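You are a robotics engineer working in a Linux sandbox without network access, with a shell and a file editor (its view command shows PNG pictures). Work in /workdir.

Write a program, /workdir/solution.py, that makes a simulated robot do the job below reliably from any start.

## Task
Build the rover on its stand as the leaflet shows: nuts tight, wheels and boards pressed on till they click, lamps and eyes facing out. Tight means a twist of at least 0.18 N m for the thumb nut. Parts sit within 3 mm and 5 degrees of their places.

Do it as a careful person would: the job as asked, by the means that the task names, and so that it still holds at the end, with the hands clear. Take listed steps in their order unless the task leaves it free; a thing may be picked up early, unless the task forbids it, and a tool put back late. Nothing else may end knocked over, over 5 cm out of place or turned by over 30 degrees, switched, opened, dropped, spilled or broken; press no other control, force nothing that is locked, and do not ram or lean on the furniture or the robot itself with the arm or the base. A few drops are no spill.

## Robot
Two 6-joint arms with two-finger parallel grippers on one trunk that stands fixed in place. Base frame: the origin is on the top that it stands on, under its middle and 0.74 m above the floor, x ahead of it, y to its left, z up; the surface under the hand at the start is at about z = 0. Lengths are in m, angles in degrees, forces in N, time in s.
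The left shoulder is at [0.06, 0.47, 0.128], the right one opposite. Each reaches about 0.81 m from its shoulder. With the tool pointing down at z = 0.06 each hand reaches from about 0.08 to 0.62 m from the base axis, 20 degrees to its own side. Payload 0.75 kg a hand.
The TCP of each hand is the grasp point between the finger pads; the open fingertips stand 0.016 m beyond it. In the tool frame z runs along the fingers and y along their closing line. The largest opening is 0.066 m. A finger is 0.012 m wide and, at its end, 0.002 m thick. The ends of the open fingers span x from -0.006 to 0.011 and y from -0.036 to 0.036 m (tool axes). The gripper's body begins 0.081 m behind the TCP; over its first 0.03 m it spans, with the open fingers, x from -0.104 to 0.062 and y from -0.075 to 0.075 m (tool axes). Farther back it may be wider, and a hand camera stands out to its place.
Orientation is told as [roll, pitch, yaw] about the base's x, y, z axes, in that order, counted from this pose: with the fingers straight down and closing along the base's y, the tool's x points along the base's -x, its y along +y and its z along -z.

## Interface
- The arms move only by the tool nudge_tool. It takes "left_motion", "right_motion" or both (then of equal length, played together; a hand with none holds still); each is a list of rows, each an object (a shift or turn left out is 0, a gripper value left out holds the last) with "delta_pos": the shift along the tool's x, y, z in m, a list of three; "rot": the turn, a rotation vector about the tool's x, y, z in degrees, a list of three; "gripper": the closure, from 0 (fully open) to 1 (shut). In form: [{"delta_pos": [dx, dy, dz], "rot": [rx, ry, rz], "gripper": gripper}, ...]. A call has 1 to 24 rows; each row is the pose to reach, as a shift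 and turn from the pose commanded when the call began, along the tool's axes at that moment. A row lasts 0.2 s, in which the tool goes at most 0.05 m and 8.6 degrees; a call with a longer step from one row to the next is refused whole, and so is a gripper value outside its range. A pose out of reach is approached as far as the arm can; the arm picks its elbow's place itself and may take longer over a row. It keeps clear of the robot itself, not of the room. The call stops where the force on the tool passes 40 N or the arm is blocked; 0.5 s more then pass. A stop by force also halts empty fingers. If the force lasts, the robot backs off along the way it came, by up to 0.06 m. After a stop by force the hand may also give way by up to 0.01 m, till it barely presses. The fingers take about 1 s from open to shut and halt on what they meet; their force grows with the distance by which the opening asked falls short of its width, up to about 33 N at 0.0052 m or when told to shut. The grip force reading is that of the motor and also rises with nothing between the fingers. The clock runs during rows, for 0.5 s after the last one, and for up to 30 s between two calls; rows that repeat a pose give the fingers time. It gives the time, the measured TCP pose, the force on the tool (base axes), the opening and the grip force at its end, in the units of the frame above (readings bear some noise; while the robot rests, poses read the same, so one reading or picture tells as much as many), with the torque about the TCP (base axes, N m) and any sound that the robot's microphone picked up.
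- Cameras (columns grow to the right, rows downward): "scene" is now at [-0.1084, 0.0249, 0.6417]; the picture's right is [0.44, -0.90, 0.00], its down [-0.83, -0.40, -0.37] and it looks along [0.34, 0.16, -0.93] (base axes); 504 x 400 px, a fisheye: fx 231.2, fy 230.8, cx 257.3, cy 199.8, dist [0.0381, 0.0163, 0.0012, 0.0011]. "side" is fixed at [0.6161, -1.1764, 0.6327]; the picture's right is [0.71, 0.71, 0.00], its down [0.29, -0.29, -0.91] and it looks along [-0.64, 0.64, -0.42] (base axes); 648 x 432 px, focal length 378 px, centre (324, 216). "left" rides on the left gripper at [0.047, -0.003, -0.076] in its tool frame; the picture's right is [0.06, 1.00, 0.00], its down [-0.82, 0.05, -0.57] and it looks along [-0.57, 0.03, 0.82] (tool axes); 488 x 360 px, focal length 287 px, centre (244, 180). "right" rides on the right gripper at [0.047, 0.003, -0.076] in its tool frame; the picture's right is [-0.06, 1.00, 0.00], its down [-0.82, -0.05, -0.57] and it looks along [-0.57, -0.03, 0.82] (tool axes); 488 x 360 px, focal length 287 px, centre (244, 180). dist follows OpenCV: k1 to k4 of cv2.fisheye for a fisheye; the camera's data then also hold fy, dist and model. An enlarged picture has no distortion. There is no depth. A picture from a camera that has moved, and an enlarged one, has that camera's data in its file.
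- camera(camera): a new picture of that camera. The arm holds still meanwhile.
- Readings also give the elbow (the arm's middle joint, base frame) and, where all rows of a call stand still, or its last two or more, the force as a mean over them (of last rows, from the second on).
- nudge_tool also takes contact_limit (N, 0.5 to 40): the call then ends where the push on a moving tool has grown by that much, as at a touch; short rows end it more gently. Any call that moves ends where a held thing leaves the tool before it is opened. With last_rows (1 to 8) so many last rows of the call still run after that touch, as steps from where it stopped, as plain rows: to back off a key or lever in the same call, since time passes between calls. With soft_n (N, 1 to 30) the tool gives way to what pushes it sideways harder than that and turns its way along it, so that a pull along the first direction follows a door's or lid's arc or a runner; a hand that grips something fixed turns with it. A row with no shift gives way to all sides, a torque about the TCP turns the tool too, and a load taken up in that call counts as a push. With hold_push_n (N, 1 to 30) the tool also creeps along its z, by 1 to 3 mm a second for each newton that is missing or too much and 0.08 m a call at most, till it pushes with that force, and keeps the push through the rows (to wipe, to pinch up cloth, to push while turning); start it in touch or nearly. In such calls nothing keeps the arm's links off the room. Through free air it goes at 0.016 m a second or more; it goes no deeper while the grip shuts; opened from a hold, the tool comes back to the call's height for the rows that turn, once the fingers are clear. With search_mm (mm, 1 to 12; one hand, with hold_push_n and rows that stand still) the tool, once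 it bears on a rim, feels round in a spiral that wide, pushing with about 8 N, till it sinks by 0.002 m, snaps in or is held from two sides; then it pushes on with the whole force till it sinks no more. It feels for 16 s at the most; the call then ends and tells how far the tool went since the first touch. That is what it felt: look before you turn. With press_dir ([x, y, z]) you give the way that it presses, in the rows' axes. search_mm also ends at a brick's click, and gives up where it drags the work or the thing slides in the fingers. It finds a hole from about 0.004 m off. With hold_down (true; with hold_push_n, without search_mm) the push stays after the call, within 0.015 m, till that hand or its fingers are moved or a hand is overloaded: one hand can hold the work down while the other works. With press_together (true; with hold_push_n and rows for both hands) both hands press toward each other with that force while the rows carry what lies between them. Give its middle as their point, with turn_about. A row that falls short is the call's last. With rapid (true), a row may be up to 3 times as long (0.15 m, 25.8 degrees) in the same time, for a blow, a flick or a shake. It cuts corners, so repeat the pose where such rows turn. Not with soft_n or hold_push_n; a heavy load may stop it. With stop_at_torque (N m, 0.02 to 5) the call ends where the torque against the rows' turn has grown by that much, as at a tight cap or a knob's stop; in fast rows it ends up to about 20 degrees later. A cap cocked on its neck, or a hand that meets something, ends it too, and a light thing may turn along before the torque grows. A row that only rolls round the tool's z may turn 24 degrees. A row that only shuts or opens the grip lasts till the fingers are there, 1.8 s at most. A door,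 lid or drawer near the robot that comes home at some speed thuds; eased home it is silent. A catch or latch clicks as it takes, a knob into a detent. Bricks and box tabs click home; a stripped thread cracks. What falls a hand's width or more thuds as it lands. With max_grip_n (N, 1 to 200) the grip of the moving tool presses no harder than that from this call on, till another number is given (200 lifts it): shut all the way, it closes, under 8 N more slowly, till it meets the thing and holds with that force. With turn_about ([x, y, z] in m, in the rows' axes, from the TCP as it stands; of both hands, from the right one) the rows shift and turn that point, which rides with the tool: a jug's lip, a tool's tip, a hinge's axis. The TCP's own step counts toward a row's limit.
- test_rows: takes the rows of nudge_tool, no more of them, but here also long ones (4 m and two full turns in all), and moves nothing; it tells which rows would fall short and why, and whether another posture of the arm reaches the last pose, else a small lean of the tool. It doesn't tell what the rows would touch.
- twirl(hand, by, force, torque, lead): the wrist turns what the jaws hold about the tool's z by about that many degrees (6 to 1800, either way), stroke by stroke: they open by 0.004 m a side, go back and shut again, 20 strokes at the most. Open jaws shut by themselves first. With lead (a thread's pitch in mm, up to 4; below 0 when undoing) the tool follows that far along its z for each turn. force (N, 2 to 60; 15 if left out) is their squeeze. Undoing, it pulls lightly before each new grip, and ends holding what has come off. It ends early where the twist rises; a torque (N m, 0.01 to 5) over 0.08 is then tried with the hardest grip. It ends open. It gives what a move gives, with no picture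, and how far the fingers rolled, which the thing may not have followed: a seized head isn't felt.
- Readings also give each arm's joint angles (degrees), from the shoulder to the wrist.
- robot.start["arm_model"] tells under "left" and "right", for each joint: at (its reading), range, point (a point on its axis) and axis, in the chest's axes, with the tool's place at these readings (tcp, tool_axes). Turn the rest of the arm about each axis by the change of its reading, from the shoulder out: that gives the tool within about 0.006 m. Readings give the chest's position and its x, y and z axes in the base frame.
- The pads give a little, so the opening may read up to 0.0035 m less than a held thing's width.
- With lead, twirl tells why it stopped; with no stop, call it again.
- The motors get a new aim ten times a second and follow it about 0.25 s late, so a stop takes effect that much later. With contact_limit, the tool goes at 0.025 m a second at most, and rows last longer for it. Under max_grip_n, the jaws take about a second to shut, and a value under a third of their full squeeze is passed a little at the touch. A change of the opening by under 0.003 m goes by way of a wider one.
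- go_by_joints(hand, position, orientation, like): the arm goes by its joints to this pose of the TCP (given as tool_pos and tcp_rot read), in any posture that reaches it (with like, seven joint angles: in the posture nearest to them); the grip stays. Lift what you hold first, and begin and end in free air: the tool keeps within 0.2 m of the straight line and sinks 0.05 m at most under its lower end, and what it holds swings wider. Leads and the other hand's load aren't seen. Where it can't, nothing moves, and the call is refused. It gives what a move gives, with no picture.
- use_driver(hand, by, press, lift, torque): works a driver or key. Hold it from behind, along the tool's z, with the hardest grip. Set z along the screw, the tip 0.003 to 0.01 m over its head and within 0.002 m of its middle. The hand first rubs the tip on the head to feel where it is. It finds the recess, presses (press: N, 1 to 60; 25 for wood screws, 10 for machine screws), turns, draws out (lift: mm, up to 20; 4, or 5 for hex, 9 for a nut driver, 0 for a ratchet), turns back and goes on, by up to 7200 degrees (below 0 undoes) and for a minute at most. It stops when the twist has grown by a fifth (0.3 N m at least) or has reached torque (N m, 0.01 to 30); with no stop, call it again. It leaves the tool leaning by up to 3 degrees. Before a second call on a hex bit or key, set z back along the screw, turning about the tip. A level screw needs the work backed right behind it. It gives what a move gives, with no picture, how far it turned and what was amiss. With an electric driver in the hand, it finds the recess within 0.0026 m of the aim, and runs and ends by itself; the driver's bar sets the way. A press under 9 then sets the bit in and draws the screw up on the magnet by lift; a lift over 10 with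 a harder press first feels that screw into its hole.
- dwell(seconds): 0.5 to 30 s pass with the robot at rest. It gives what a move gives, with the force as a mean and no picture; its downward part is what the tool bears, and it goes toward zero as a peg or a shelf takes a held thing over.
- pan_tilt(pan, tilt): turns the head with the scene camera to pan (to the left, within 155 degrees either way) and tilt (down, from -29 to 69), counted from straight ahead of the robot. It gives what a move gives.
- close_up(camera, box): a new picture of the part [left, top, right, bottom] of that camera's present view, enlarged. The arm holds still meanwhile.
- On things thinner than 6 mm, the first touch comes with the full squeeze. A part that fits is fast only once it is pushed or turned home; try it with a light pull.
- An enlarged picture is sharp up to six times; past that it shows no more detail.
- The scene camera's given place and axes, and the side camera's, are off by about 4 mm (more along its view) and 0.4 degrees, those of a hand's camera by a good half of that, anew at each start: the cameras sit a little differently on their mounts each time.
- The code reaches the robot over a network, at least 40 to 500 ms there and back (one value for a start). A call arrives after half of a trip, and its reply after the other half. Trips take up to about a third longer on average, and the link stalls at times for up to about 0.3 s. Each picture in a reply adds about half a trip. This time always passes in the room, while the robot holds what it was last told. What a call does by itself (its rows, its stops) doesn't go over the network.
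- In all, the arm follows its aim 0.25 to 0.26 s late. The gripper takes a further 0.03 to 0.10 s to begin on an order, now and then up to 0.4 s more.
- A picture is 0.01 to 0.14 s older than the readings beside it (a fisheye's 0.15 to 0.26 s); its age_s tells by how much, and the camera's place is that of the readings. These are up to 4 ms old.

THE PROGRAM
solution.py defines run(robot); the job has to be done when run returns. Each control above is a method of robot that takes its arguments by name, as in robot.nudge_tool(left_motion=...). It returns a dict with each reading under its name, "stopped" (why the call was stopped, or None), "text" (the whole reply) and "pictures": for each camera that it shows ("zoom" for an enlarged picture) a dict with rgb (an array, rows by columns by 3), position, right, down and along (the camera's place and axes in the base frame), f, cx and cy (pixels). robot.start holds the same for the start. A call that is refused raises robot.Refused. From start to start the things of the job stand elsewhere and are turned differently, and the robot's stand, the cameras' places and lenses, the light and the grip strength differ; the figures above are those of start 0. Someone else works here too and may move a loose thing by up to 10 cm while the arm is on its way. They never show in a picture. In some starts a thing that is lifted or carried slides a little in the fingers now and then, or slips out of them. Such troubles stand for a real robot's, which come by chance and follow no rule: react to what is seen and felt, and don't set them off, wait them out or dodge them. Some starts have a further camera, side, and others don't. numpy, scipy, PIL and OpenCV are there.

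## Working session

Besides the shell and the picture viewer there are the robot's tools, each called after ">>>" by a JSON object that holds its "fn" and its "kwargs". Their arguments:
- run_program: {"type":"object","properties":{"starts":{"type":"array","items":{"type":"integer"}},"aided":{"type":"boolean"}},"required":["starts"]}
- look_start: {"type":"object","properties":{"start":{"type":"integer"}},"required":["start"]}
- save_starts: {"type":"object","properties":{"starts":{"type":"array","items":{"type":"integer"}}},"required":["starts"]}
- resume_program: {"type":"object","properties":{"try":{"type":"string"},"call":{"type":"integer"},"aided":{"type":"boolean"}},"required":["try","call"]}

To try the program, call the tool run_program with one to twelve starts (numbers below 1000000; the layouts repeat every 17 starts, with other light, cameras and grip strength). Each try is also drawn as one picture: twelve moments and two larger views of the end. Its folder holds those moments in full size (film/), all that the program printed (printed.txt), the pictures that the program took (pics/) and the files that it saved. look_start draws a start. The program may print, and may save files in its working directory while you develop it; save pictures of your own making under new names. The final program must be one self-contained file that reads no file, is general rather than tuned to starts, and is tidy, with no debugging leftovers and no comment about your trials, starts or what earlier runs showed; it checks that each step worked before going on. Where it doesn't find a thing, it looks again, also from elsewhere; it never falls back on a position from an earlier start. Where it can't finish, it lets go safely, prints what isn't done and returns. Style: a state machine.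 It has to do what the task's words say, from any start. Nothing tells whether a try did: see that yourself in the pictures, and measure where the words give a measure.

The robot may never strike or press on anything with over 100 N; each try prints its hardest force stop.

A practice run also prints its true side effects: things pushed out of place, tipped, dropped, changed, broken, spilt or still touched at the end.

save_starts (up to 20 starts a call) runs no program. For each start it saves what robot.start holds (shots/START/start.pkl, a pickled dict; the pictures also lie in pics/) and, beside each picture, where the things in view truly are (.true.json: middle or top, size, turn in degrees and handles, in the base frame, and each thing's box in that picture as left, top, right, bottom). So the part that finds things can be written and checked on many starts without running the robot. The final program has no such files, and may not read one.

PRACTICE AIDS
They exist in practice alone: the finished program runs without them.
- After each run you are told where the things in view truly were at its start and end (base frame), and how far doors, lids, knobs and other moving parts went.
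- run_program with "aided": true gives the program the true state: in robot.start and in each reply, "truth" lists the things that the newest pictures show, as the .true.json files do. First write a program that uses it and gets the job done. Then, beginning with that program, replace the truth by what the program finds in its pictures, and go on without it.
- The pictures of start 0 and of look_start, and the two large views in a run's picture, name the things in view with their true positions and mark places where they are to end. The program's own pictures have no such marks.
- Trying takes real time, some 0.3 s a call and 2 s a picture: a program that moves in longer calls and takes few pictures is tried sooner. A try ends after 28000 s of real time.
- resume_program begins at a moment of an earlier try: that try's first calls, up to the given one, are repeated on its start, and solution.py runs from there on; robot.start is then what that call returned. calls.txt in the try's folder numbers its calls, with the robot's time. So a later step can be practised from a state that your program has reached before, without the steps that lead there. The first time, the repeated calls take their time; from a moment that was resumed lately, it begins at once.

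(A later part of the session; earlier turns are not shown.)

View /workdir/tmp/a.png

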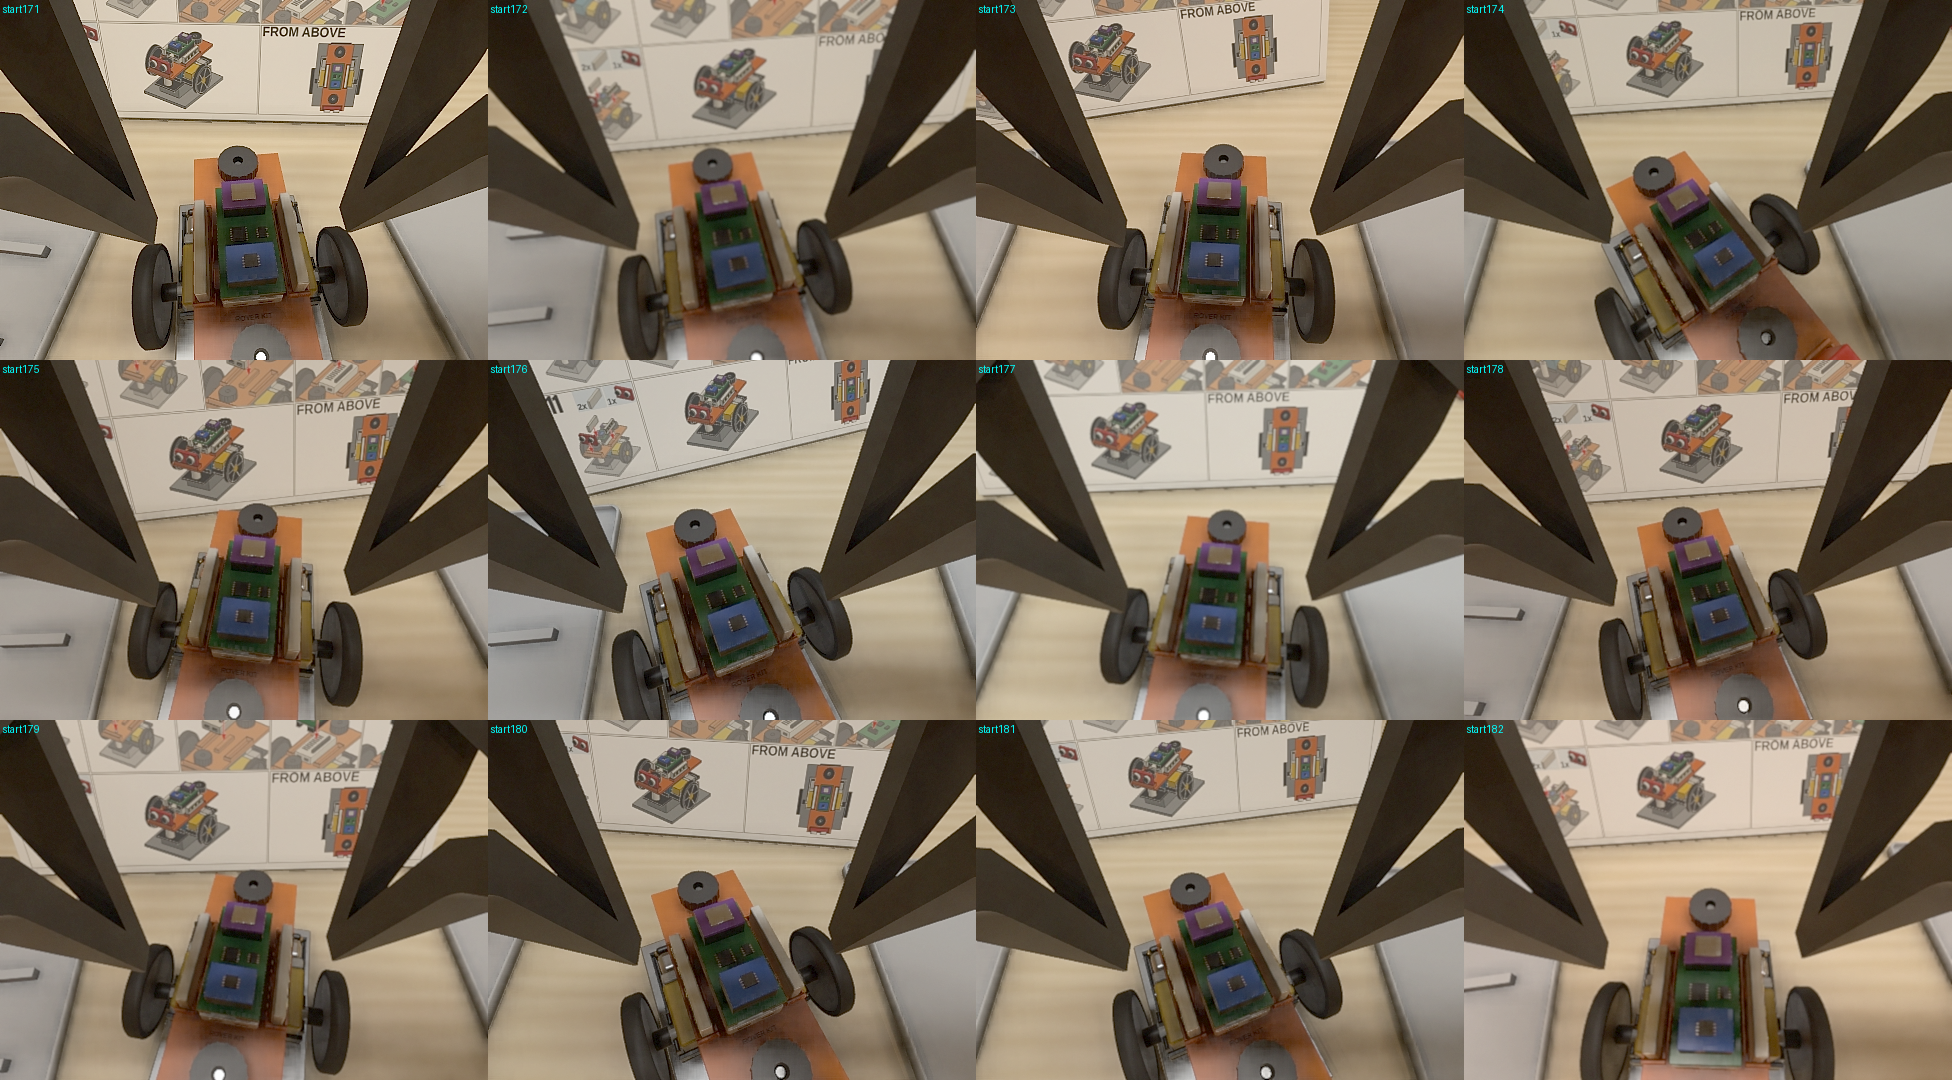

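View /workdir/tmp/b.png

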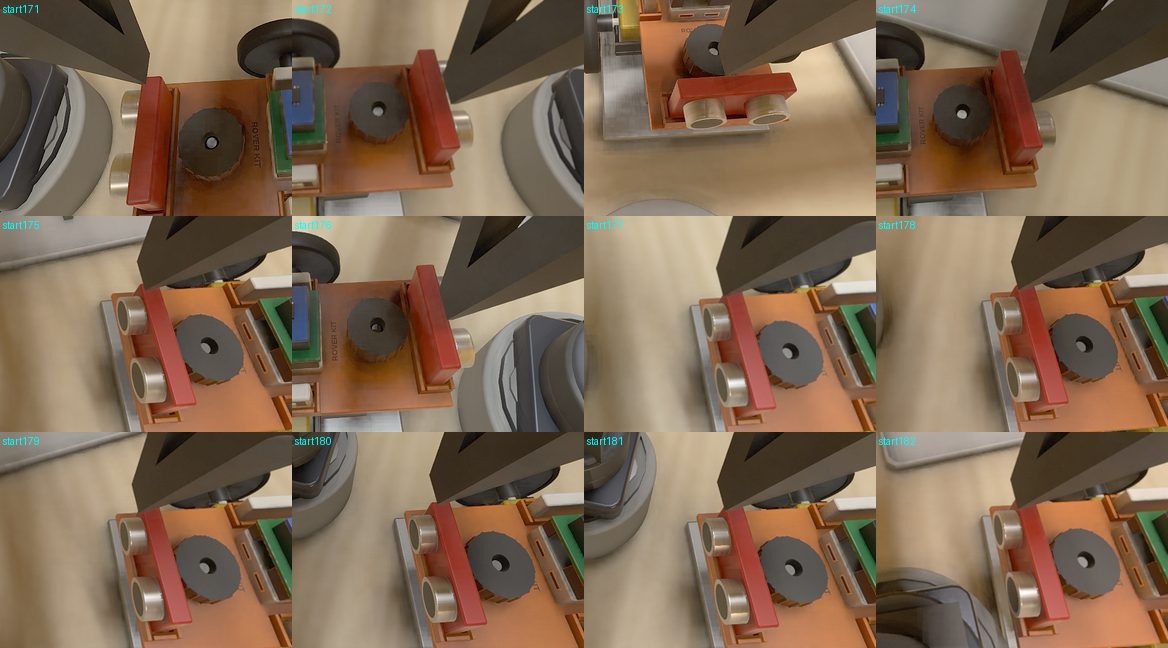

